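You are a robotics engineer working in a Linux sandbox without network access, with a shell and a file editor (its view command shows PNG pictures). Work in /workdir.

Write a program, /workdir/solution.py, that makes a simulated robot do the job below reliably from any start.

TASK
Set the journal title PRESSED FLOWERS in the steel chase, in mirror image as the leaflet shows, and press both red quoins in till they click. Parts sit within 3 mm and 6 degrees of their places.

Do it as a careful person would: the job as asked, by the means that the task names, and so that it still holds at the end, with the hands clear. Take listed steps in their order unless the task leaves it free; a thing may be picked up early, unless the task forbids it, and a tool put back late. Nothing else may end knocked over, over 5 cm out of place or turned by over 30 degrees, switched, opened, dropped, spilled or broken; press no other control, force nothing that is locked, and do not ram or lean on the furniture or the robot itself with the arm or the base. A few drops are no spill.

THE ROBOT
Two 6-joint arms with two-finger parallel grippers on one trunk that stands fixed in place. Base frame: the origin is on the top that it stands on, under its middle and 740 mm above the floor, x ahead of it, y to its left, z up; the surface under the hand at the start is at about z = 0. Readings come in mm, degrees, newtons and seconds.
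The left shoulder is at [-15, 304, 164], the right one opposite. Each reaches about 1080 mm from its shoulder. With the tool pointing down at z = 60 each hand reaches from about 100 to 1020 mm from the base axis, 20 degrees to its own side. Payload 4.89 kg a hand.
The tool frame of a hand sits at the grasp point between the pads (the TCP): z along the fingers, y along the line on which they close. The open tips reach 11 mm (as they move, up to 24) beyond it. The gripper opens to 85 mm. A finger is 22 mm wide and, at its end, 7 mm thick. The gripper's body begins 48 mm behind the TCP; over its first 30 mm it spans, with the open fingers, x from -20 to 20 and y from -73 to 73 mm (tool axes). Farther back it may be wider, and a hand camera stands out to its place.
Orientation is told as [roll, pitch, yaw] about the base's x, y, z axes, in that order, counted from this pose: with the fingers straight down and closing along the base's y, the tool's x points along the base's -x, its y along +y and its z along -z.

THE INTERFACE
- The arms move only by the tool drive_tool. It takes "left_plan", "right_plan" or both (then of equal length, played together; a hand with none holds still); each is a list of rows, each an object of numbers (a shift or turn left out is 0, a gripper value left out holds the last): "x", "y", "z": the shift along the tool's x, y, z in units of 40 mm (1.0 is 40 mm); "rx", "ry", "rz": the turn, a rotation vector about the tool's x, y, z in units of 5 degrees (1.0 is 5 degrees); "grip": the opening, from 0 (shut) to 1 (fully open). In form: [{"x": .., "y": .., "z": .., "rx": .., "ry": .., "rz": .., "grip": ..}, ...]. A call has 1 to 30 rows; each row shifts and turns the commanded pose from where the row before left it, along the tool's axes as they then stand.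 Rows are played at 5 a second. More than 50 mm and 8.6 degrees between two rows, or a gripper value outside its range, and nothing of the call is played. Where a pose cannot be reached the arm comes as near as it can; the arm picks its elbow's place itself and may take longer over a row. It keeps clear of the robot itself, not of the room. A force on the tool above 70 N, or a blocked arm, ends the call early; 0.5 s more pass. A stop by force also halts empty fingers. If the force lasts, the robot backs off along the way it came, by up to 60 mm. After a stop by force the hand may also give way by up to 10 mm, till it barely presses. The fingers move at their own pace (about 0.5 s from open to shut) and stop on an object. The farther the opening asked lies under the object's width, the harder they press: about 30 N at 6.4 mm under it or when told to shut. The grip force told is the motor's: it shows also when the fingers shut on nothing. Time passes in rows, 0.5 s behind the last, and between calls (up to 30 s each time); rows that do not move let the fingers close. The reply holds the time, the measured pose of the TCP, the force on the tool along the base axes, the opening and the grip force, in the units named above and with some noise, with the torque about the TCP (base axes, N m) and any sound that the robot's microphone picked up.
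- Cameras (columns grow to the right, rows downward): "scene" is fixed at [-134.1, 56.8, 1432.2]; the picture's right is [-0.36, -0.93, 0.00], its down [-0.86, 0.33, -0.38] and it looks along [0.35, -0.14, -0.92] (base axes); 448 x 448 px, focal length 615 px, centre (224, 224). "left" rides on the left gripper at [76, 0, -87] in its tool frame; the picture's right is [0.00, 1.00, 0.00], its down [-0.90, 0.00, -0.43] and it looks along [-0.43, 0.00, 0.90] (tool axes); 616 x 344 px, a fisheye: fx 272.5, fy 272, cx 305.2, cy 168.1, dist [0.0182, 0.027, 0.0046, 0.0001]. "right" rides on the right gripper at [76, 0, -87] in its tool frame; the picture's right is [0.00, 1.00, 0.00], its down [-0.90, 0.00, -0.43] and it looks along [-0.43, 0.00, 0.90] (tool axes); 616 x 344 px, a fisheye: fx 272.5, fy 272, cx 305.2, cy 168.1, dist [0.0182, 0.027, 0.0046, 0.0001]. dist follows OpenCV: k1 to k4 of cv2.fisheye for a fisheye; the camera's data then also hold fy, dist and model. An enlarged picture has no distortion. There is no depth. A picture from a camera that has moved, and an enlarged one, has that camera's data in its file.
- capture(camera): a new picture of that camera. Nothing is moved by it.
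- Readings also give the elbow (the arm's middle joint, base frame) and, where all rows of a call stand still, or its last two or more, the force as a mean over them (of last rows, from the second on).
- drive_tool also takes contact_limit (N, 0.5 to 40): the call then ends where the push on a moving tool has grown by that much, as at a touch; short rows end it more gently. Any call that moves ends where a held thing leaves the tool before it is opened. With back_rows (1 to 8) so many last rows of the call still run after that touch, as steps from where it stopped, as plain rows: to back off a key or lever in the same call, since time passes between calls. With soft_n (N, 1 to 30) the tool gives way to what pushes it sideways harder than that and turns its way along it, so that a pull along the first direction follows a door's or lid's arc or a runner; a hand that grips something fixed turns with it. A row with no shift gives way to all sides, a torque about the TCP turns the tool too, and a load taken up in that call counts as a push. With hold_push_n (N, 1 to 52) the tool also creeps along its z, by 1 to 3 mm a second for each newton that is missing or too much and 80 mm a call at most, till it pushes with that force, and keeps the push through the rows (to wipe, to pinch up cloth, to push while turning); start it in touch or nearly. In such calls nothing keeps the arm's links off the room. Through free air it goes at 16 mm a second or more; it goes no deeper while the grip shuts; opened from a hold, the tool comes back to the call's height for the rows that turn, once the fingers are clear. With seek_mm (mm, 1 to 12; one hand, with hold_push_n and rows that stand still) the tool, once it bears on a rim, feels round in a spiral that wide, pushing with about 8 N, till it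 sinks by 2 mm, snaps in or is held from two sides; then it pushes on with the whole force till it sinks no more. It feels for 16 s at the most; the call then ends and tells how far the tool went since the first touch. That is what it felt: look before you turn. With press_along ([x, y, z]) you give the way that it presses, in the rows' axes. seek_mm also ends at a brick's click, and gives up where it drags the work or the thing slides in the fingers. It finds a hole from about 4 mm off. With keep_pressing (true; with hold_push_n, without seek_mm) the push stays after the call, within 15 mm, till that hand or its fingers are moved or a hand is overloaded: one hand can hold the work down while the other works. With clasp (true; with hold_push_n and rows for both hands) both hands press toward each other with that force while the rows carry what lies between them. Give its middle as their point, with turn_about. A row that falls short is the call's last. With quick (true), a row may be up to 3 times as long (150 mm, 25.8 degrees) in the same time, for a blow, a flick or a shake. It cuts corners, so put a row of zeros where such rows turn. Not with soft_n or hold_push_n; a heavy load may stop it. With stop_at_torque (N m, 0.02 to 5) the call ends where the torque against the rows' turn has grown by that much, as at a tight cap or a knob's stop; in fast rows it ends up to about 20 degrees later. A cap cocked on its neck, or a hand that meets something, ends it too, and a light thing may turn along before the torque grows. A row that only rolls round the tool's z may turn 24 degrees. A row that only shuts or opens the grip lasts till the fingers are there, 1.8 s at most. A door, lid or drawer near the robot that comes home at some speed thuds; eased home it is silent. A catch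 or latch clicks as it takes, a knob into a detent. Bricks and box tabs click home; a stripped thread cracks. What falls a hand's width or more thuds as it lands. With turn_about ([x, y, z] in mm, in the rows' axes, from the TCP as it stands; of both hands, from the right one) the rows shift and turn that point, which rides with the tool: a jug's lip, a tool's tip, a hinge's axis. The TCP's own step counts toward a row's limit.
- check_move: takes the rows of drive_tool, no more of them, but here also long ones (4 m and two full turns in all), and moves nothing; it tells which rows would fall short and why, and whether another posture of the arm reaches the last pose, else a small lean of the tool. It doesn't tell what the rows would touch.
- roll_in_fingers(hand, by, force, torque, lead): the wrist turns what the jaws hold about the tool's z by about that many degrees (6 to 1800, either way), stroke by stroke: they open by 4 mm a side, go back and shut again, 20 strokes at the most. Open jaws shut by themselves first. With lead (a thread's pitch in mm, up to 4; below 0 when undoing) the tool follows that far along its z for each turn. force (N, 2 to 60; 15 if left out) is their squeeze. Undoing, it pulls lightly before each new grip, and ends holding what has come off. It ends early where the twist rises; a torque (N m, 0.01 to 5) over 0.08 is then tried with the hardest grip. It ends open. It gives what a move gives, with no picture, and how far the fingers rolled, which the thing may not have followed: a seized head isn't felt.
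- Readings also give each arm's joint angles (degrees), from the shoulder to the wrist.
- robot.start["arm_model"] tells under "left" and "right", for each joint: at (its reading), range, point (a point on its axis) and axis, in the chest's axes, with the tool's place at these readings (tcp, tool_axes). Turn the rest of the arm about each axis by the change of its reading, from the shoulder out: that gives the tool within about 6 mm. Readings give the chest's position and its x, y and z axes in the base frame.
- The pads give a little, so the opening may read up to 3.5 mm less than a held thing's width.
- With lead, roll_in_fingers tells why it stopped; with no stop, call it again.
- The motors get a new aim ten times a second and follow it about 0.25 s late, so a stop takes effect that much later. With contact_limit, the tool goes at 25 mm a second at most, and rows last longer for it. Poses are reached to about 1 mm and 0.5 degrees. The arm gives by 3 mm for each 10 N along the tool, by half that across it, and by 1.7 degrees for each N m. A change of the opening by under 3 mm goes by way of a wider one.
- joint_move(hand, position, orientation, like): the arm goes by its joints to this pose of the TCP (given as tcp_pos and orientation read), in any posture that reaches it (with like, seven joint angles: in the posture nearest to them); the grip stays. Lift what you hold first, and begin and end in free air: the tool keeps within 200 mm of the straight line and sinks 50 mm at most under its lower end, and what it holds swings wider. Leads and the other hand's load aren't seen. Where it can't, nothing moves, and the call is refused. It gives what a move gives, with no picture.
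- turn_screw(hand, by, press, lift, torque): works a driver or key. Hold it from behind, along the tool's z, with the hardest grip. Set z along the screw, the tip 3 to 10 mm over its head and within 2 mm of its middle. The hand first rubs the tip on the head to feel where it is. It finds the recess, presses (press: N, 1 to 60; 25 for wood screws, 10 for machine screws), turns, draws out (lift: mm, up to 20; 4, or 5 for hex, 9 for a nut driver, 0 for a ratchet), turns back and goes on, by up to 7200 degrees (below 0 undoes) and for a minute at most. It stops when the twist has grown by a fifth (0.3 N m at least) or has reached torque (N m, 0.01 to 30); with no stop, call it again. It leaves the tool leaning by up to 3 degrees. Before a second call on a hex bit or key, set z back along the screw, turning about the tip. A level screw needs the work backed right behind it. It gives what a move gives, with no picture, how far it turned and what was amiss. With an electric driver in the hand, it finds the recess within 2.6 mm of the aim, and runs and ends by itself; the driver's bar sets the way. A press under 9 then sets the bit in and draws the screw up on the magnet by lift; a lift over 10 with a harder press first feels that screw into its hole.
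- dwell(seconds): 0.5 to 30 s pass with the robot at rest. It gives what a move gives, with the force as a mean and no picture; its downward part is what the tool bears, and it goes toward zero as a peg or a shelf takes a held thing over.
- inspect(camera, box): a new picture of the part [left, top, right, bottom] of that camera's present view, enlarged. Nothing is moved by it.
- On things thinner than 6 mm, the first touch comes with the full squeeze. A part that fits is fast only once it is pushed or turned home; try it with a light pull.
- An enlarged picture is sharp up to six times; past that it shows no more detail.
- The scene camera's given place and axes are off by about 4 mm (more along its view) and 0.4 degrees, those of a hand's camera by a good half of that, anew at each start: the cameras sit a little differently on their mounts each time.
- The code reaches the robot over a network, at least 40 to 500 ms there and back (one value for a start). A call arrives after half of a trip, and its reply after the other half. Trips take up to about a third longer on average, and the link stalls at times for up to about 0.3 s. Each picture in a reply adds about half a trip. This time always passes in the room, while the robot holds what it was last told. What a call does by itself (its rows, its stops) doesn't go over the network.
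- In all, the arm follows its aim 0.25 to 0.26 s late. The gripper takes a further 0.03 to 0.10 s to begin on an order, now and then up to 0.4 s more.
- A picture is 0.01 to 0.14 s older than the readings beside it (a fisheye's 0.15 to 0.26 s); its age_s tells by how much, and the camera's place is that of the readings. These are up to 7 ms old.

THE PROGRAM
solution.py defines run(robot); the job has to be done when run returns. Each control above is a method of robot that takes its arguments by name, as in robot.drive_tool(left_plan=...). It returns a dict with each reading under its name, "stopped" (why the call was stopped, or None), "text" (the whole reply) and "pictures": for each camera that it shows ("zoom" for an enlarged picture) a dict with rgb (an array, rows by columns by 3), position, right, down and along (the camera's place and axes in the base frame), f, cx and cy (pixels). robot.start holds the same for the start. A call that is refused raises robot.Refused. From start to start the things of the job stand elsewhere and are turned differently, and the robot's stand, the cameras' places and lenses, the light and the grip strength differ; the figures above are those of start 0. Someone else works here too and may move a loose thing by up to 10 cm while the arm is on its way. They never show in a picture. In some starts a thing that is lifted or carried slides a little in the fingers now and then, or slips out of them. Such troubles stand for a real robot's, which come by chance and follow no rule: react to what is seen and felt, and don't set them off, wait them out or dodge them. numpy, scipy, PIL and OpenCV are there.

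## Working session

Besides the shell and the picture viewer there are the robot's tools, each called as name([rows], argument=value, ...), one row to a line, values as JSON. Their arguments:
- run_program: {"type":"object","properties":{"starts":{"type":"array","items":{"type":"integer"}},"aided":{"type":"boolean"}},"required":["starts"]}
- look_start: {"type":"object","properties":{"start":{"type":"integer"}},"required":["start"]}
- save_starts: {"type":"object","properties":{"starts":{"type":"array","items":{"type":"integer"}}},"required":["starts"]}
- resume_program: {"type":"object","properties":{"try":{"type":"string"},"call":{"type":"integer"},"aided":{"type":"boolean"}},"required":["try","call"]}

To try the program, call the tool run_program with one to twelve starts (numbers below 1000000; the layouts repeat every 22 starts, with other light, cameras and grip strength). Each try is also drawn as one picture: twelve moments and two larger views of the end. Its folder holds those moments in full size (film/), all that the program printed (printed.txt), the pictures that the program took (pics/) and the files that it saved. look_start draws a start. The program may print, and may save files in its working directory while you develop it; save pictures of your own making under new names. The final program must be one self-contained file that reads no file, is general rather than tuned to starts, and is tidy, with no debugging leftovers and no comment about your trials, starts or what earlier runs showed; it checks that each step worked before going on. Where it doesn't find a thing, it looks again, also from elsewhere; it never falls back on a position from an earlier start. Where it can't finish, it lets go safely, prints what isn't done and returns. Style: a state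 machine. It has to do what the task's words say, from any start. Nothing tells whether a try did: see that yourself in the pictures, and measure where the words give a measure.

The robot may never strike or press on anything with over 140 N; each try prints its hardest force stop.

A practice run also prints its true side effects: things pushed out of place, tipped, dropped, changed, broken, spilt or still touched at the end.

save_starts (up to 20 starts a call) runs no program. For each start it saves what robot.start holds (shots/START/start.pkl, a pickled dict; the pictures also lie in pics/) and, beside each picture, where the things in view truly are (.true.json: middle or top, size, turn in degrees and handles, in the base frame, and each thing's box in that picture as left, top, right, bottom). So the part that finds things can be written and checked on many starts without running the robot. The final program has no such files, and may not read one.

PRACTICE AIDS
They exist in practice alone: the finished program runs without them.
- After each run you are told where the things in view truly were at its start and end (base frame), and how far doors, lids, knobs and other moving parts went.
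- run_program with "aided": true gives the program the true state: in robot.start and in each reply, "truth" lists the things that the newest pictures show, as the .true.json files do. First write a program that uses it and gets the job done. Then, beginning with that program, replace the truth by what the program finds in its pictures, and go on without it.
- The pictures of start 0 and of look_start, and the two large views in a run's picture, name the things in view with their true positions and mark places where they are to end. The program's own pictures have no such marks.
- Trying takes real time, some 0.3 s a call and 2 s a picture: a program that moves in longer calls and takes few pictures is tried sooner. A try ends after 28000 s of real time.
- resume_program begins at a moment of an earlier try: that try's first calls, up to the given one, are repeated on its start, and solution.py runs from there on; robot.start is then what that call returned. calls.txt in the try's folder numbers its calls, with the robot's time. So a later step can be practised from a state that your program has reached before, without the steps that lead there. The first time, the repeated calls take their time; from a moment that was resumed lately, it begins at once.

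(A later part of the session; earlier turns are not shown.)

View /workdir/dev/v.png

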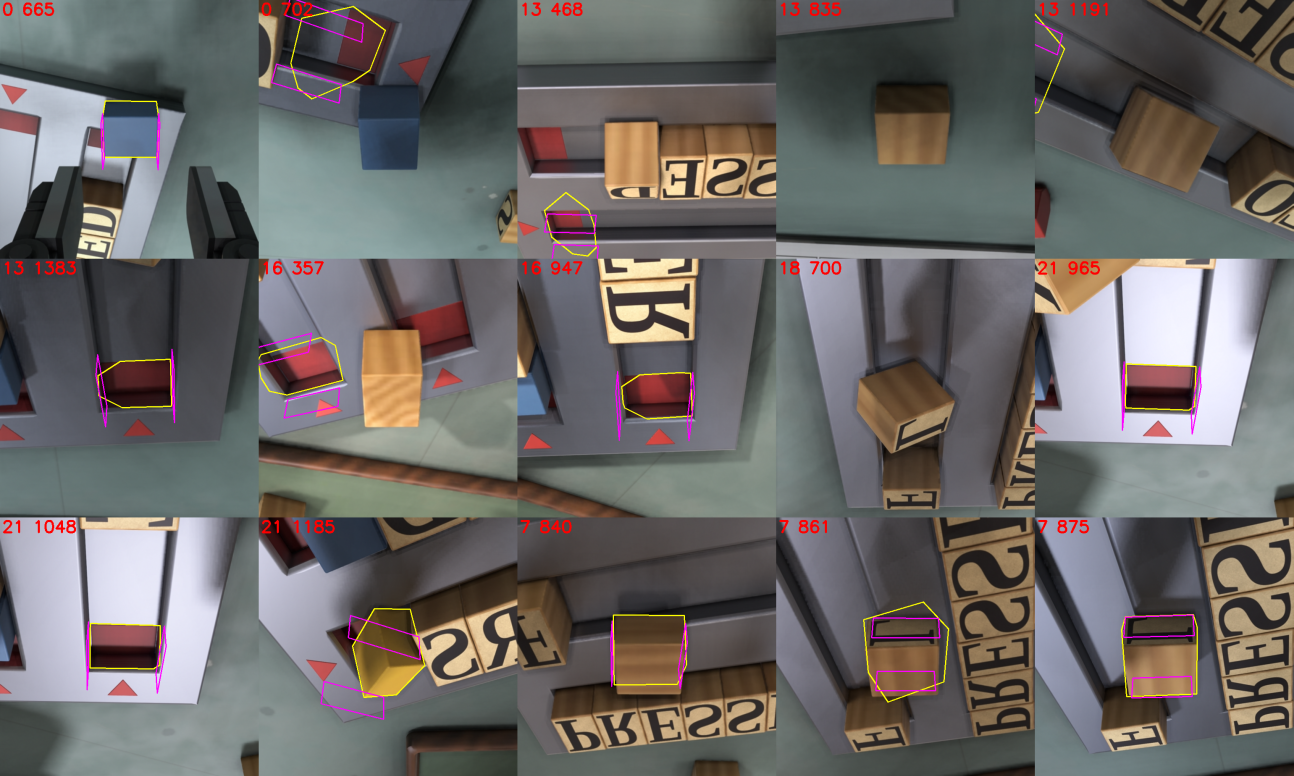

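```bash
cd /workdir; wc -l src/*.py dev/*.py; ls runs
```

```text
    25 src/00_head.py
    22 src/05_things.py
    36 src/10_glyphs.py
   297 src/20_motion.py
   267 src/30_vision.py
   232 src/35_parts.py
   278 src/40_bench.py
   489 src/50_job.py
    35 dev/base.py
    15 dev/chase0.py
    55 dev/collect.py
    19 dev/colors.py
    23 dev/drop.py
     4 dev/ed.py
    11 dev/exp1.py
    38 dev/glyphs.py
    45 dev/h.py
    27 dev/kin.py
     5 dev/ls.py
    38 dev/m2.py
    30 dev/mkglyph.py
    18 dev/montage.py
    23 dev/opt.py
    23 dev/rect.py
    11 dev/reg.py
     6 dev/resume.py
    12 dev/show.py
    27 dev/stat.py
    17 dev/sum.py
    15 dev/sum2.py
     4 dev/t.py
    15 dev/t1.py
    20 dev/t10.py
    10 dev/t11.py
    23 dev/t12.py
    10 dev/t13.py
    13 dev/t14.py
    17 dev/t15.py
    17 dev/t16.py
     7 dev/t17.py
    17 dev/t18.py
    17 dev/t2.py
    32 dev/t3.py
    15 dev/t4.py
    15 dev/t5.py
    19 dev/t6.py
    21 dev/t6b.py
     4 dev/t7.py
    13 dev/t8.py
     9 dev/t9.py
    10 dev/tr.py
    87 dev/trace.py
    12 dev/v.py
   110 dev/x.py
  2660 total
002_start1
004_start7
005_start7
006_start7
007_start11
008_start7
009_start7
010_start16
010_start36
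010_start37
010_start39
010_start8
010_start9
011_start8
012_start37
012_start8
013_start7
014_start0
014_start7
015_start0
016_start0
017_start0
018_start7
019_start12
019_start17
019_start3
019_start8
020_start7
021_start7
022_start7
023_start1
023_start10
023_start11
023_start13
023_start14
023_start15
023_start16
023_start2
023_start4
023_start5
023_start6
023_start9
024_start0
024_start12
024_start13
024_start16
024_start18
024_start19
024_start20
024_start21
024_start3
024_start6
024_start7
024_start8
```

```bash
cd /workdir; cat src/00_head.py src/05_things.py src/10_glyphs.py src/20_motion.py
```

```text
"""Sets PRESSED FLOWERS in the steel chase, in mirror image, and locks both rows with the red quoins.

Units are mm, degrees and newtons, in the robot's base frame unless said otherwise.
"""
import contextlib
import copy
import functools
import itertools
import math

import cv2
import numpy as np
from scipy import ndimage
from scipy.spatial.transform import Rotation

# The robot.
X, Y, Z = np.eye(3)
TOOL_DOWN = np.diag([-1.0, 1.0, -1.0])
FULL_OPENING = 85.0
PAD_HALF_WIDTH = 11.0
CAMERA_AXES = np.array([[0.0, -0.902, -0.431], [1.0, 0.0, 0.0], [0.0, -0.431, 0.902]])   # in the tool frame
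CAMERA_PLACE = np.array([76.0, 0.0, -87.5])
FISHEYE_FOCAL, FISHEYE_CENTRE, FISHEYE_SIZE = 275.0, np.array([305.0, 168.0]), np.array([616, 344])
MAST_POLE = (np.array([0.0, 0.0, 110.0]), np.array([-170.0, 0.0, 900.0]), 22.0)


# The job. A part's frame lies at its middle: x along the row, y up the letter, z out of its face.
# The chase's frame lies on the table: x toward the closed end of its two pockets.
DEPTH = 24.0
SIZES = {letter: np.array([width, DEPTH, 23.0]) for letter, width in
         dict(P=17, R=18, E=16.5, S=16, D=19, F=15.5, L=15, O=19.5, W=24, B=17.5, T=18.5).items()}
SIZES.update({"wide spacer": np.array([18.0, DEPTH, 20.0]), "narrow spacer": np.array([12.5, DEPTH, 20.0]),
              "quoin": np.array([13.6, DEPTH, 21.8]), "block": np.array([17.5, DEPTH, 23.0])})
ROWS = ((25.0, [*"PRESSED", "wide spacer"]), (-25.0, [*"FLOWERS", "narrow spacer"]))
CHASE_SIZE = np.array([190.0, 112.0, 13.0])
BARS = (0.0, 46.7, -46.7)                         # the middles of the chase's long bars
POCKET_END, POCKET_FLOOR, TYPE_TOP = 76.0, 4.0, 27.0
QUOIN_TAPER, QUOIN_FOOT = 7.0, (3.8, 1.4, 0)      # how high its foot is bevelled, and by how much
EDGE_LOSS, EDGE_LOSS_HELD = 0.13, 0.33            # how far inside its size a part's silhouette shows
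TRAY_FLOOR = 6.0
LEAFLET_WIDTH, LEAFLET_LENGTH, LEAFLET_SLOPE = 418.0, 302.0, 61.0

# Weights of log red, green and blue by which each thing stands out from what is round it by about 1.
TINTS = {"ink": (-0.9, 0, 0), "block": (2, 0, -2), "wide spacer": (-2.6, 1, 1.6), "narrow spacer": (0.7, 0.7, -1.4),
         "quoin": (1.2, -1.2, 0), "chase": (5, -10, 5), "leaflet": (1.5, 0, 0)}
# The same for the tops of the plain parts against wood and steel.
TOP_TINTS = {"quoin": (0.8, -1.2, 0.4), "narrow spacer": (-0.5, 1.6, -1.1), "wide spacer": (-2.6, 1, 1.6)}

# The faces of the type, seen from above, in tenths of a mm: the outline of the ink, then its holes.
GLYPHS = {
    "P": "-50,94 -63,82 -69,72 -72,61 -73,33 -71,20 -66,5 -56,-8 -39,-19 -20,-22 10,-22 12,-24 12,-86 8,-89 -15,-92 "
         "-16,-103 71,-104 71,-92 55,-89 52,-86 52,87 56,90 73,93 74,103 72,104 -10,104 -34,100 / -8,87 10,88 12,85 "
         "12,-4 10,-6 -5,-6 -20,0 -28,12 -32,26 -33,51 -29,70 -21,81",
    "R": "78,104 7,105 -9,104 -29,97 -38,91 -44,84 -50,72 -54,49 -53,29 -49,15 -45,6 -37,-4 -25,-12 -62,-86 -66,-89 "
         "-79,-93 -79,-104 -34,-104 -32,-103 9,-15 25,-16 26,-45 26,-87 8,-93 8,-103 77,-104 77,-93 63,-90 60,-87 "
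         "60,85 62,89 79,93 / -2,86 14,88 25,88 26,86 26,6 24,1 6,1 -5,4 -13,11 -18,22 -21,44 -20,64 -15,78 -9,83",
    "E": "-60,104 -60,52 -59,51 -50,53 -47,83 -45,85 -27,87 14,87 15,85 15,13 14,11 -24,10 -26,13 -30,33 -39,33 "
         "-39,-29 -31,-30 -29,-28 -26,-10 -24,-7 13,-7 15,-9 15,-85 14,-87 2,-88 -52,-85 -55,-80 -60,-47 -69,-46 "
         "-70,-54 -69,-102 -68,-104 -42,-104 70,-104 70,-93 55,-90 51,-87 51,86 56,90 70,92 71,103",
    "S": "-54,98 -55,96 -55,50 -43,50 -42,51 -37,74 -33,80 -19,86 -5,89 15,87 25,83 34,73 36,58 33,49 21,38 -39,13 "
         "-52,4 -59,-5 -66,-20 -69,-36 -67,-56 -60,-77 -55,-83 -43,-94 -31,-99 -16,-103 24,-104 45,-100 69,-93 "
         "68,-40 57,-40 50,-70 46,-75 35,-83 17,-88 -7,-88 -21,-83 -30,-76 -33,-71 -37,-54 -33,-40 -23,-30 -10,-23 "
         "17,-14 39,-4 50,5 57,12 64,24 68,46 67,63 61,78 52,89 44,95 30,100 18,103 -9,104",
    "D": "-45,94 -56,86 -70,69 -79,49 -82,30 -84,3 -83,-23 -79,-47 -69,-70 -63,-79 -51,-90 -38,-97 -27,-101 -10,-104 "
         "82,-103 84,-102 82,-91 66,-88 62,-86 62,87 64,90 83,93 84,104 82,105 -2,105 -25,102 / 21,88 23,86 23,-83 "
         "20,-86 -5,-86 -18,-83 -24,-78 -31,-69 -38,-54 -43,-16 -43,17 -41,34 -34,59 -27,71 -19,79 -3,86",
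    "F": "-65,104 -66,100 -65,49 -56,49 -55,51 -52,81 -49,86 7,88 9,85 9,3 -29,2 -31,5 -34,28 -44,28 -44,-42 -34,-41 "
         "-31,-18 -29,-15 7,-15 9,-17 9,-86 5,-90 -17,-93 -18,-104 64,-104 64,-93 48,-90 45,-87 46,87 66,93 66,103",
    "L": "-7,104 -7,92 10,89 14,85 14,-86 -21,-88 -45,-85 -55,-43 -63,-42 -60,-102 -57,-104 63,-104 64,-93 49,-89 "
         "46,-87 45,86 48,89 63,93 63,103",
    "O": "-20,102 -34,99 -49,92 -62,80 -74,62 -81,42 -85,20 -85,-12 -82,-37 -77,-55 -70,-69 -64,-78 -48,-92 -35,-98 "
         "-16,-103 11,-104 24,-102 37,-97 54,-88 65,-76 76,-58 82,-39 85,-19 86,10 84,35 79,54 72,69 64,79 50,92 "
         "37,98 17,103 / -3,89 8,88 18,85 33,72 38,60 42,47 45,22 45,-29 41,-49 37,-63 31,-73 24,-81 15,-86 4,-89 "
         "-7,-88 -19,-85 -30,-75 -34,-69 -42,-44 -45,-5 -43,36 -40,55 -35,66 -30,75 -22,83 -10,88",
    "W": "-109,104 -110,94 -99,90 -96,86 -54,-104 -40,-104 -5,18 -3,20 34,-104 46,-104 95,85 97,89 109,93 109,103 "
         "43,104 44,93 58,90 60,87 30,-26 28,-30 -7,87 -19,87 -20,85 -53,-27 -55,-29 -80,85 -79,90 -62,94 -62,104",
    "T": "-81,104 -81,47 -72,46 -70,48 -67,82 -66,85 -37,87 -22,87 -20,85 -20,-86 -22,-89 -46,-92 -46,-103 45,-104 "
         "46,-101 45,-92 24,-89 20,-86 20,85 21,87 44,87 65,85 67,78 70,47 80,46 81,104",
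    "B": "-46,95 -56,87 -60,79 -64,67 -64,49 -60,35 -54,25 -47,17 -35,8 -49,4 -60,-3 -67,-10 -73,-21 -76,-35 -76,-52 "
         "-72,-70 -66,-81 -51,-95 -39,-100 -18,-104 75,-103 75,-92 60,-89 55,-85 55,87 60,90 75,93 76,104 -15,104 "
         "-30,102 / -20,-4 -7,-1 16,-1 18,-3 18,-85 16,-87 -17,-87 -25,-83 -33,-72 -37,-53 -36,-30 -31,-15 -26,-8 / "
         "-10,86 0,88 15,88 18,86 18,17 15,15 -5,15 -11,17 -20,25 -23,32 -25,48 -24,68 -18,81",
}
# --------------------------------------------------------------------------- geometry
# A tool pose is (x, y, z, roll, pitch, yaw); its yaw is not wrapped, so it also tells the wrist's turn.


def wrap(degrees):
    return (degrees + 180.0) % 360.0 - 180.0


def unit(v):
    return v / np.linalg.norm(v, axis=-1, keepdims=True)


def turn(axis, degrees):
    return Rotation.from_euler(axis, degrees, degrees=True).as_matrix()


def heading(v):
    return math.degrees(math.atan2(v[1], v[0]))


def axes_of(pose):
    return turn("xyz", np.asarray(pose, float)[..., 3:]) @ TOOL_DOWN


def shifted(pose, by):
    return np.r_[pose[:3] + by, pose[3:]]


def tip_reach(opening):
    """How far the finger tips stand beyond the TCP."""
    return 24.3 - 57.2 + math.sqrt(57.2 ** 2 - (opening / 2 - 6.2) ** 2)


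class Frame:
    """A rigid placement: axes in columns, and an origin."""

    def __init__(self, axes, origin):
        self.axes = np.asarray(axes, float)
        self.origin = np.asarray(origin, float)

    @classmethod
    def flat(cls, x, y, z, yaw):
        return cls(turn("z", yaw), (x, y, z))

    @classmethod
    def tool(cls, pose):
        return cls(axes_of(pose), pose[:3])

    @property
    def yaw(self):
        return heading(self.axes[:, 0])

    def __call__(self, points):
        return np.asarray(points, float) @ self.axes.T + self.origin

    def __matmul__(self, other):
        return Frame(self.axes @ other.axes, self(other.origin))

    def inverse(self):
        return Frame(self.axes.T, -self.origin @ self.axes)

    def nudged(self, step):
        """Shifted by step[:3] and turned about its origin by the rotation vector step[3:] (radians)."""
        return Frame(cv2.Rodrigues(np.array(step[3:], float))[0] @ self.axes, self.origin + step[:3])


class Box:
    """An obstacle, with the distance to keep from it."""

    def __init__(self, frame, size, margin):
        self.frame, self.half, self.margin = frame, np.asarray(size, float) / 2, margin

    def distance(self, points):
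        over = np.abs((points - self.frame.origin) @ self.frame.axes) - self.half
        return np.linalg.norm(np.maximum(over, 0), axis=-1) + np.minimum(over.max(-1), 0)


def capsule_distance(points, start, end, radius):
    """Points (poses, n, 3) against one capsule for each pose."""
    start, along = start[..., None, :], (end - start)[..., None, :]
    share = np.clip(((points - start) * along).sum(-1) / (along * along).sum(-1), 0, 1)
    return np.linalg.norm(points - start - share[..., None] * along, axis=-1) - radius


def hand_balls(opening):
    """The hand as balls (x, y, z, radius) in the tool frame."""
    tip, half = tip_reach(opening), opening / 2
    balls = [(0, 0, -70, 24), (0, 0, -105, 42), (0, 0, -140, 42), (83, 0, -98, 23), (55, 0, -115, 14),
             (-44, -10, -92, 20), (-44, 10, -92, 20)]
    for s in (-1, 1):
        for x in (-10.5, -5.5, 0, 5.5, 10.5):
            for y, back in ((0.5, 0.5), (6.5, 0.5), (0.5, 8), (9.5, 8), (0.5, 16), (13, 16), (13, 26)):
                balls.append((x, s * (half + y), tip - back, 0.5))
        for x in (-8, 8):
            balls += [(x, s * (half + 17), tip - 46, 13), (x, s * (half / 2 + 37), tip - 68, 13),
                      (x, s * 60, -66, 14), (x, s * 35, -70, 14)]
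    return np.array(balls, float)


def interpolate(path, step, swing):
    """Poses along a path of way points, at most step mm and swing degrees apart."""
    poses = [path[0]]
    for a, b in zip(path[:-1], path[1:]):
        count = math.ceil(max(np.linalg.norm(b[:3] - a[:3]) / step, np.linalg.norm(b[3:] - a[3:]) / swing, 1))
        poses += list(np.linspace(a, b, count + 1)[1:])
    return np.array(poses)


def rows_along(poses):
    """The rows of drive_tool that lead from the first pose through the others."""
    axes, rows = axes_of(poses), []
    for i in range(len(poses) - 1):
        shift = (poses[i + 1, :3] - poses[i, :3]) @ axes[i] / 40
        spin = Rotation.from_matrix(axes[i].T @ axes[i + 1]).as_rotvec(degrees=True) / 5
        rows.append(dict(zip(("x", "y", "z", "rx", "ry", "rz"), map(float, np.r_[shift, spin]))))
    return rows


# --------------------------------------------------------------------------- arms


class Arm:
    """One arm: its readings, its shape for collision tests and its moves."""

    def __init__(self, robot, name):
        self.robot, self.name = robot, name
        self.side = 1 if name == "left" else -1
        self.base = np.add(robot.start["chest position"], robot.start["arm_model"][name]["point"][0])
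        self.park = np.r_[self.base[:2] + (220, self.side * 290), 290, 0, 0, self.side * 90]
        self.mount = Frame(np.eye(3), np.zeros(3))      # the true camera in the frame of the given one
        self.table = None                               # the table's colour in this arm's camera
        self.other, self.clicked = None, False
        self.read(robot.start)
        self.stance = self.pose                         # where it waits while the other arm works

    def read(self, reply):
        self.pose = self.unwound(np.r_[reply[self.name + "_tcp_pos"], reply[self.name + "_orientation"]])
        self.opening = reply[self.name + "_opening"]
        self.loaded = self.opening > 5 and reply[self.name + "_grip_force"] > 5
        self.stopped = reply.get("stopped")
        self.clicked |= "snap" in reply.get("heard", "")

    def solve(self, poses):
        """For each pose: how far it is within the joints' ranges, the last joint's angle, the links as capsules."""
        poses = np.atleast_2d(poses)
        axes, up = axes_of(poses), np.array([0.0, 0.0, 1.0])
        tool_x, tool_z = axes[:, :, 0], axes[:, :, 2]
        hub = poses[:, :3] - 242 * tool_z
        out = hub - self.base
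        radius = np.hypot(out[:, 0], out[:, 1])
        bearing = np.arctan2(out[:, 1], out[:, 0]) + self.side * np.arcsin(np.minimum(134 / radius, 1))
        ahead = np.c_[np.cos(bearing), np.sin(bearing), 0 * bearing]
        aside = self.side * np.cross(ahead, up)
        link = unit(self.side * np.cross(aside, tool_z))
        wrist = hub - 100 * link
        far, high = ((wrist - self.base) * ahead).sum(1), wrist[:, 2] - self.base[2]
        span = np.hypot(far, high)
        bend = np.arccos(np.clip((span ** 2 - 425 ** 2 - 392 ** 2) / (2 * 425 * 392), -1, 1))
        lean = np.arctan2(far, high) - np.arctan2(392 * np.sin(bend), 425 + 392 * np.cos(bend))
        elbow = self.base + 425 * (np.sin(lean)[:, None] * ahead + np.cos(lean)[:, None] * up)
        rough = poses[:, 5] - np.degrees(bearing)
        exact = np.degrees(np.arctan2((np.cross(link, tool_x) * tool_z).sum(1), -(link * tool_x).sum(1)))
        twist = rough + wrap(exact - rough)
        slack = np.min([radius - 175, span - 150, 795 - span, far - 20, 164 - np.abs(twist),
                        np.degrees(lean) + 88, 50 - np.degrees(np.arcsin(np.abs((aside * tool_z).sum(1))))], axis=0)
        foot = self.base * (1, 1, 0) + 0 * ahead
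        links = [(foot, foot + 45 * up, 78), (foot + 60 * up, foot + 175 * up, 62),
                 (self.base + 38 * aside, self.base + 155 * aside, 62),
                 (self.base + 138 * aside, elbow + 138 * aside, 52), (elbow + 155 * aside, elbow + 10 * aside, 60),
                 (elbow + 7 * aside, wrist - 127 * aside, 42), (wrist - 145 * aside, wrist, 42),
                 (wrist, hub, 42), (hub - 20 * tool_z, hub + 100 * tool_z, 42)]
        return slack, twist, links

    def unwound(self, pose):
        """The same pose with the yaw that the last joint can take."""
        pose = np.array(pose, float)
        pose[5] -= 360 * round(self.solve(pose)[1][0] / 360)
        return pose

    def pose_for(self, tool):
        return self.unwound(np.r_[tool.origin, Rotation.from_matrix(tool.axes @ TOOL_DOWN).as_euler("xyz", degrees=True)])

    def capsules(self):
        """The waiting arm, with its hand."""
        tool = Frame.tool(self.stance)
        links = [(a[0], b[0], radius) for a, b, radius in self.solve(self.stance)[2]]
        return links + [(tool((0, 0, -40)), tool((0, 0, -100)), 80), (tool((0, 0, -110)), tool((83, 0, -98)), 30)]

    def clearance(self, poses, obstacles, opening, load=None):
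        """The least room to spare over these poses; below 0 where one is out of reach or too near something."""
        poses = np.atleast_2d(poses)
        slack, _, links = self.solve(poses)
        room = slack.min()
        if room < 0:
            return room
        balls = hand_balls(opening)
        if load is not None:
            balls = np.vstack([balls, np.c_[load, np.zeros(len(load))]])
        hand = np.einsum("nij,kj->nki", axes_of(poses), balls[:, :3]) + poses[:, None, :3]
        counts = (4, 10, 4, 10, 5, 3, 4)
        limbs = np.concatenate([np.linspace(a, b, n, axis=1) for (a, b, _), n in zip(links[2:], counts)], axis=1)
        girth = np.repeat([radius for _, _, radius in links[2:]], counts)
        points, radii = np.concatenate([limbs, hand], axis=1), np.r_[girth, balls[:, 3]]
        for first, own in ((sum(counts[:4]), links[:3]), (sum(counts[:6]), [links[3], links[5]])):
            for link in own:
                room = min(room, (capsule_distance(points[:, first:], *link) - radii[first:]).min() - 15)
        for link in self.other.capsules() + [MAST_POLE]:
            room = min(room, (capsule_distance(points, *link) - radii).min() - 30)
        for box in obstacles:
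            if room < 0:
                break
            low = points[..., 2] - radii < box.frame.origin[2] + np.abs(box.frame.axes[2]) @ box.half + 30
            if low.any():
                gaps = box.distance(points[low]) - np.broadcast_to(radii, low.shape)[low]
                room = min(room, gaps.min() - box.margin)
        return room

    def arc(self, a, b):
        """Way points from a to b that swing round the arm's base."""
        ends = [p[:2] - self.base[:2] for p in (a, b)]
        radii = np.linspace(*np.linalg.norm(ends, axis=1), 7)
        angles = np.radians(np.linspace(*map(heading, ends), 7))
        path = np.linspace(a, b, 7)
        path[:, :2] = self.base[:2] + radii[:, None] * np.c_[np.cos(angles), np.sin(angles)]
        return list(path)

    def routes(self, start, goal, obstacles, opening, load=None):
        """Clear paths from start to goal, the plainest first."""
        floor = min(0, self.clearance(start, obstacles, opening, load) - 0.5)

        def leg(a, b):
            for path in ([a, b], self.arc(a, b)):
                if self.clearance(interpolate(path, 15, 8), obstacles, opening, load) >= floor:
                    return path[1:]
            return None

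        height, middle = max(start[2], goal[2]), (start[5] + goal[5]) / 2
        options = [[], [np.r_[start[:2], height, start[3:]], np.r_[goal[:2], height, goal[3:]]]]
        hubs = [np.array(xy) * (1, self.side) for xy in ((300, 0), (330, 180), (250, -150), (400, 350), (350, -330))]
        hubs.sort(key=lambda xy: np.linalg.norm(xy - start[:2]) + np.linalg.norm(xy - goal[:2]))
        for lift in (0, 60, 150):
            above = [np.r_[p[:2], height + lift, p[3:]] for p in (start, goal)]
            for xy in hubs:
                at = np.r_[xy, height + lift]
                for via in ([np.r_[at, 0, 0, middle]], [np.r_[at, start[3:]], np.r_[at, goal[3:]]]):
                    options += [via, [above[0]] + via + [above[1]]] if lift else [via]
        for via in options:
            path = [start]
            for stop in via + [goal]:
                more = leg(path[-1], stop) if np.abs(stop - path[-1]).max() > 1e-6 else []
                if more is None:
                    break
                path += more
            else:
                yield path

    def allows(self, path):
        """Whether the robot's own test lets the arm follow the path."""
        poses = interpolate(path, 150, 40)[:31]
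        return "fall short" not in self.robot.check_move(**{self.name + "_plan": rows_along(poses)})["text"]

    def drive(self, rows, **options):
        """Plays the rows; gives the reason if the robot stopped them early."""
        for first in range(0, len(rows), 30):
            reply = self.robot.drive_tool(**{self.name + "_plan": rows[first:first + 30]}, **options)
            self.read(reply)
            if reply["stopped"]:
                return reply["stopped"]
        return None

    def follow(self, path, step=45.0, opening=None, **options):
        """Goes from where the tool stands through the way points, and comes to rest."""
        rows = rows_along(interpolate([self.pose] + list(path), step, 8.0)) + [{}]
        if opening is not None:
            rows[0]["grip"] = opening / FULL_OPENING
        return self.drive(rows, **options)

    def settle(self, pose, within):
        """Corrects what the last move has left over; tells whether the tool is then near that pose."""
        for _ in range(3):
            if np.linalg.norm(self.pose[:3] - pose[:3]) < within and np.abs(self.pose[3:] - pose[3:]).max() < within:
                return True
            if self.follow([pose]):
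                return False
        return np.abs(self.pose - pose).max() < within + 1.5

    def grip(self, opening):
        self.drive([{"grip": opening / FULL_OPENING}, {}])

    def look(self, point, radius):
        """An enlarged picture of what lies within radius of a point."""
        ray = (Frame.tool(self.pose) @ Frame(CAMERA_AXES, CAMERA_PLACE)).inverse()(point)
        pixel = FISHEYE_CENTRE + FISHEYE_FOCAL * math.atan2(np.hypot(*ray[:2]), ray[2]) * unit(ray[:2] + 1e-9)
        half = FISHEYE_FOCAL * math.atan2(radius, np.linalg.norm(ray))
        pixel = np.clip(pixel, (half + 1, 12), FISHEYE_SIZE - (half + 2, 12))
        box = np.round(np.r_[pixel - (half, 10), pixel + (half, 10)]).astype(int).tolist()
        return View(self.robot.inspect(camera=self.name, box=box)["pictures"]["zoom"], self)
```

```bash
cd /workdir; cat src/30_vision.py
```

```text
# --------------------------------------------------------------------------- pictures


class View:
    """An enlarged picture of a hand's camera, and how that hand stood."""

    def __init__(self, picture, arm):
        self.arm, self.tool = arm, Frame.tool(arm.pose)
        given = Frame(np.c_[picture["right"], picture["down"], picture["along"]], picture["position"])
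        self.lens = self.tool.inverse() @ given
        self.focal, self.centre = picture["f"], np.array([picture["cx"], picture["cy"]])
        self.logs = np.log(cv2.GaussianBlur(picture["rgb"].astype(np.float32), (0, 0), 0.7) + 4)
        self.free = np.ones(self.logs.shape[:2], np.uint8)
        balls = hand_balls(arm.opening)
        for side in (-1, 1):
            finger = balls[(side * balls[:, 1] > 0) & (balls[:, 2] > -40)]
            ends = [finger[:, :3] + finger[:, 3:] * way for way in np.vstack([np.eye(3), -np.eye(3)])]
            self.free = self.without(self.tool(np.vstack(ends))).free

    @property
    def camera(self):
        return self.tool @ self.arm.mount @ self.lens

    def without(self, *bodies):
        """The same picture, less what these convex bodies, each given by its corners, cover in it."""
        view = copy.copy(self)
        view.free = self.free.copy()
        for corners in bodies:
            cv2.fillConvexPoly(view.free, cv2.convexHull(self.project(corners).astype(np.int32)), 0)
        return view

    def project(self, points):
        local = self.camera.inverse()(points)
        return self.centre + self.focal * local[..., :2] / np.maximum(local[..., 2:], 1)

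    def scale(self, point):
        """Pixels to the mm at this point."""
        return self.focal / max(self.camera.inverse()(point)[2], 1)

    def at_height(self, points, z):
        """Where the rays to these points cross a level plane."""
        rays = points - self.camera.origin
        return self.camera.origin + rays * (z - self.camera.origin[2]) / rays[..., 2:]

    def read(self, pixels):
        """The logs of the colours at a grid of pixels, and whether each is seen."""
        pixels = pixels.astype(np.float32)
        return (cv2.remap(self.logs, pixels, None, cv2.INTER_LINEAR, borderMode=cv2.BORDER_REPLICATE),
                cv2.remap(self.free, pixels, None, cv2.INTER_NEAREST) > 0)

    def sees(self, points):
        return self.read(self.project(points)[None])[1].all()

    def flattened(self, plane, half, step=1.0):
        """The picture on a grid round the plane's origin; columns go with its x, rows with its y."""
        x, y = np.meshgrid(*(step * np.arange(-round(h / step), round(h / step) + 1) for h in half))
        return self.read(self.project(plane(np.dstack([x, y, 0 * x]))))


def box_corners(size):
    return np.array(list(itertools.product(*[(-s / 2, s / 2) for s in size])))


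def body(kind):
    """The corners of a part or the leaflet in its own frame."""
    if kind == "leaflet":
        return (box_corners((LEAFLET_LENGTH, LEAFLET_WIDTH, 1)) + (LEAFLET_LENGTH / 2, 0, 0)) @ turn("y", LEAFLET_SLOPE)
    corners = box_corners(SIZES[kind])
    if kind == "quoin":
        foot = corners[corners[:, 2] < 0]
        return np.vstack([corners[corners[:, 2] > 0], foot + (0, 0, QUOIN_TAPER),
                          foot - np.sign(foot) * QUOIN_FOOT])
    return corners


@functools.lru_cache(maxsize=None)
def marks(kind):
    """The outlines on top of a letter or the chase, each with the tint inside it."""
    if kind == "chase":
        long, wide, top = CHASE_SIZE / (2, 2, 1)
        loops = [("chase", rectangle(-long, long, -wide, wide))]
        loops += [("quoin", [(-81, y), (-90, y + 6), (-90, y - 6)]) for y, _ in ROWS]
        return [(np.array(TINTS[tint]), np.c_[loop, np.full(len(loop), top)]) for tint, loop in loops]
    loops = [np.array([p.split(",") for p in text.split()], float) / 10 for text in GLYPHS[kind].split("/")]
    return [(np.array(TINTS["ink"]) * (-1 if i else 1), np.c_[loop, np.full(len(loop), SIZES[kind][2] / 2)])
            for i, loop in enumerate(loops)]


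def outlines(kind, frame, view):
    """The closed lines by which a thing is measured: its marks, else its silhouette."""
    if kind in GLYPHS or kind == "chase":
        return marks(kind)
    corners = body(kind)
    hull = cv2.convexHull(view.project(frame(corners)).astype(np.float32), returnPoints=False)[:, 0]
    return [(np.array(TINTS[kind]), corners[hull])]


class Trace:
    """The edges of a thing as one picture shows them, sought within reach (mm) of where it is thought to be."""

    def __init__(self, kind, frame, view, reach, held=False):
        self.view, self.scale = view, view.scale(frame.origin)
        self.spacing = 0.7 if kind in SIZES else 2.5
        points, across, tints = [], [], []
        for tint, loop in outlines(kind, frame, view):
            corners = view.project(frame(loop))
            sides = np.roll(corners, -1, 0) - corners
            lengths = np.linalg.norm(np.roll(loop, -1, 0) - loop, axis=1)
            at = np.arange(self.spacing / 2, lengths.sum(), self.spacing)
            side = np.searchsorted(np.cumsum(lengths), at)
            share = 1 - (np.cumsum(lengths)[side] - at) / lengths[side]
            inward = np.sign(cv2.contourArea(corners.astype(np.float32), oriented=True)) * np.array([-1, 1])
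            points.append(loop[side] + share[:, None] * (np.roll(loop, -1, 0) - loop)[side])
            across.append(unit(sides[side] + 1e-9)[:, ::-1] * inward)
            tints.append(np.tile(tint, (len(at), 1)))
        points, across, tints = np.vstack(points), np.vstack(across), np.vstack(tints)

        blur = max(0.15 * self.scale, 0.8 if kind in GLYPHS else 1.2)
        span = max(reach * self.scale, 1.5)
        offsets = blur / 2 * np.arange(-math.ceil(2 * span / blur) - 5, math.ceil(2 * span / blur) + 6)
        pixels = view.project(frame(points))
        colours, seen = 0, np.ones(len(points), bool)
        if kind == "chase":     # where a side shows, its upper and lower edge can't be told apart
            inside = ((view.project(frame(points * (1, 1, 0))) - pixels) * across).sum(1) > -0.3 * self.scale
            seen = inside | (np.abs(points[:, :2]) < CHASE_SIZE[:2] / 2 - 1).all(1)
        for aside in (-0.35, 0, 0.35):
            start = pixels + aside * self.spacing * self.scale * across[:, ::-1] * (1, -1)
            logs, free = view.read(start[:, None] + offsets[:, None] * across[:, None])
            colours, seen = colours + np.exp(logs), seen & (held | free.all(1))
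        # The plain colours tell best where a blurred edge lies; their logs tell it from a shadow.
        plain, logs = (6 * (ndimage.gaussian_filter1d(values, 2, axis=1, order=1) * tints[:, None]).sum(2)
                       for values in (colours / colours.mean(1, keepdims=True), np.log(colours)))
        rises = np.minimum(plain, 1.6 * logs)
        peak = (rises * (np.abs(offsets) <= span) * np.exp(-0.5 * (offsets / span) ** 2)).argmax(1)
        rows, peak = np.arange(len(peak)), np.clip(peak, 1, len(offsets) - 2)
        before, rise, after = rises[rows, peak - 1], rises[rows, peak], rises[rows, peak + 1]
        offset = offsets[peak] + blur / 2 * np.clip((after - before) / (4 * rise - 2 * (after + before) + 1e-9), -1, 1)
        if kind in SIZES and kind not in GLYPHS:
            offset -= self.scale * (EDGE_LOSS_HELD if held else EDGE_LOSS)
        found = seen & (rise > 0.18)
        self.sought = seen.sum()
        self.points, self.across = points[found], across[found]
        self.pixels = (pixels + offset[:, None] * across)[found]

    def misses(self, frame):
        return ((self.view.project(frame(self.points)) - self.pixels) * self.across).sum(1) / self.scale

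    def support(self, frame):
        """The share of the sought outline that the picture bears out."""
        return np.exp(-(self.misses(frame) / math.hypot(0.25, 0.7 / self.scale)) ** 2).sum() / max(self.sought, 1)


# How far a thing may be off, as shifts (mm) and turns (radians), if it lies flat and if it leans on something.
LEVEL, LEANING = (20, 20, 0, 0, 0, 1), (10, 10, 3, 0.5, 0.5, 0.5)


def adjust(misses, doubts, reach, start=None):
    """The step that makes the misses least, with the doubts as its expected size; it keeps to 0 where they are 0."""
    spread = np.diag(np.asarray(doubts, float))[np.flatnonzero(doubts)]
    steps = np.zeros(len(spread)) if start is None else start @ np.linalg.pinv(spread)
    for _ in range(3):
        now = misses(steps @ spread)
        slopes = np.array([misses((steps + d) @ spread) - now for d in 1e-4 * np.eye(len(steps))]).T / 1e-4
        weighted = slopes.T / (1 + (3 * now / reach) ** 2)
        steps -= np.linalg.solve(weighted @ slopes + np.eye(len(steps)), weighted @ now + steps)
    return steps @ spread


def fit(kind, frame, views, reaches=(2.5, 1.2, 0.7), doubts=LEVEL, hand=None):
    """The thing's frame that agrees best with the pictures, and the share of its outline that they bear out.

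    For a thing that is held, hand is the tool's frame, and the doubts are along its axes.
    """
    axes = np.kron(np.eye(2), hand.axes if hand else np.eye(3))
    for reach in reaches:
        traces = [Trace(kind, frame, view, reach, held=bool(hand)) for view in views]
        step = adjust(lambda step: np.concatenate([t.misses(frame.nudged(axes @ step)) for t in traces]), doubts, reach)
        frame = frame.nudged(axes @ step)
    return frame, sum(t.support(frame) * t.sought for t in traces) / max(sum(t.sought for t in traces), 40)


def stamp(areas, yaw, half, step=1.0):
    """A filter that gives the weighted sum of the means over these areas (weight, loops), turned by yaw."""
    size, total = 2 * round(half / step) + 1, 0
    for weight, loops in areas:
        fine = np.zeros((4 * size, 4 * size), np.uint8)
        turned = [np.asarray(loop, float)[:, :2] @ turn("z", yaw)[:2, :2].T for loop in loops]
        cv2.fillPoly(fine, [np.round(16 * (4 * loop / step + 2 * size - 0.5)).astype(np.int32) for loop in turned],
                     255, shift=4)
        coarse = cv2.resize(fine, (size, size), interpolation=cv2.INTER_AREA).astype(np.float32)
        total = total + weight * coarse / coarse.sum()
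    return total.astype(np.float32)


def rectangle(x0, x1, y0, y1):
    return [(x0, y0), (x1, y0), (x1, y1), (x0, y1)]


# --------------------------------------------------------------------------- the chase and the leaflet


def table_colour(views):
    """The logs of the green table's colour, as this camera gives them."""
    logs = np.vstack([view.logs[::4, ::4][view.free[::4, ::4] > 0] for view in views])
    grey = logs @ TINTS["chase"]
    return np.median(logs[(grey < np.percentile(grey, 45)) & (grey > np.percentile(grey, 10))], axis=0)


def mosaic(views, centre, half, step):
    """The mean of the pictures on a level plane, less the table's colour."""
    total, count = 0, 0
    for view in views:
        logs, seen = view.flattened(Frame.flat(*centre, 0), half, step)
        total, count = total + (logs - view.arm.table) * seen[..., None], count + seen
    return total / np.maximum(count, 1)[..., None]


def best_place(layers, centre, yaws, half, step):
    """The level frame where the stamps of the layers (picture, areas) respond most."""
    best = (-np.inf, None)
    for yaw in yaws:
        response = sum(cv2.filter2D(picture.astype(np.float32), -1, stamp(areas, yaw, half, step),
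                                    borderType=cv2.BORDER_CONSTANT) for picture, areas in layers)
        _, top, _, at = cv2.minMaxLoc(response)
        if top > best[0]:
            best = (top, Frame.flat(*(centre[:2] + step * (np.array(at) - np.array(response.shape[::-1]) // 2)), 0, yaw))
    return best[1]


def find_chase(views):
    centre, (long, wide) = np.array([280.0, 0.0, CHASE_SIZE[2]]), CHASE_SIZE[:2] / 2
    picture = mosaic(views, centre, (260, 360), 3)
    plate = rectangle(-long, long, -wide, wide)
    rim = [rectangle(-long - 12, long + 12, -wide - 12, wide + 12), plate]
    redness = np.clip(picture @ TINTS["quoin"], 0, 0.6)
    layers = [(np.clip(picture @ TINTS["chase"], 0, 1), [(1, [plate]), (-1, rim)]),
              (redness, [(1, [rectangle(-90, -64, y - 6, y + 6) for y, _ in ROWS]), (-1, [plate])])]
    return fit("chase", best_place(layers, centre, range(0, 360, 4), 126, 3), views, (8, 4, 3))


def find_leaflet(views):
    centre, wide = np.array([470.0, 0.0, 0.0]), LEAFLET_WIDTH / 2
    picture = mosaic(views, centre, (120, 520), 3)
    paper = np.clip(np.minimum(picture @ TINTS["leaflet"] * 2, picture @ TINTS["chase"] * 2), 0, 1)
    areas = [(1, [rectangle(3, 24, -wide, wide)]), (-0.8, [rectangle(-20, -3, -wide, wide)]),
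             (-0.2, [rectangle(3, 24, wide + 15, wide + 45), rectangle(3, 24, -wide - 45, -wide - 15)])]
    frame = best_place([(paper, areas)], centre, np.arange(-20, 20.1, 1), 260, 3)
    return fit("leaflet", frame, views, (10, 5, 3))


def calibrate(arm, chase, views):
    """Finds how the arm's camera really sits, from pictures of the chase from several sides; gives the chase too."""
    doubts, step = np.r_[LEVEL, (1.5,) * 3, (0.003,) * 3], np.zeros(12)

    def placed(step):
        arm.mount = Frame(np.eye(3), CAMERA_PLACE).nudged(step[6:]) @ Frame(np.eye(3), -CAMERA_PLACE)
        return chase.nudged(step[:6])

    def misses(step):
        frame = placed(step)
        return np.concatenate([trace.misses(frame) for trace in traces])

    for reach in (8, 5, 2.5, 1.2, 0.8):
        traces = [Trace("chase", placed(step), view, reach) for view in views]
        step = adjust(misses, doubts, reach, step)
    return fit("chase", placed(step), views[-3:], (1.2,))
```

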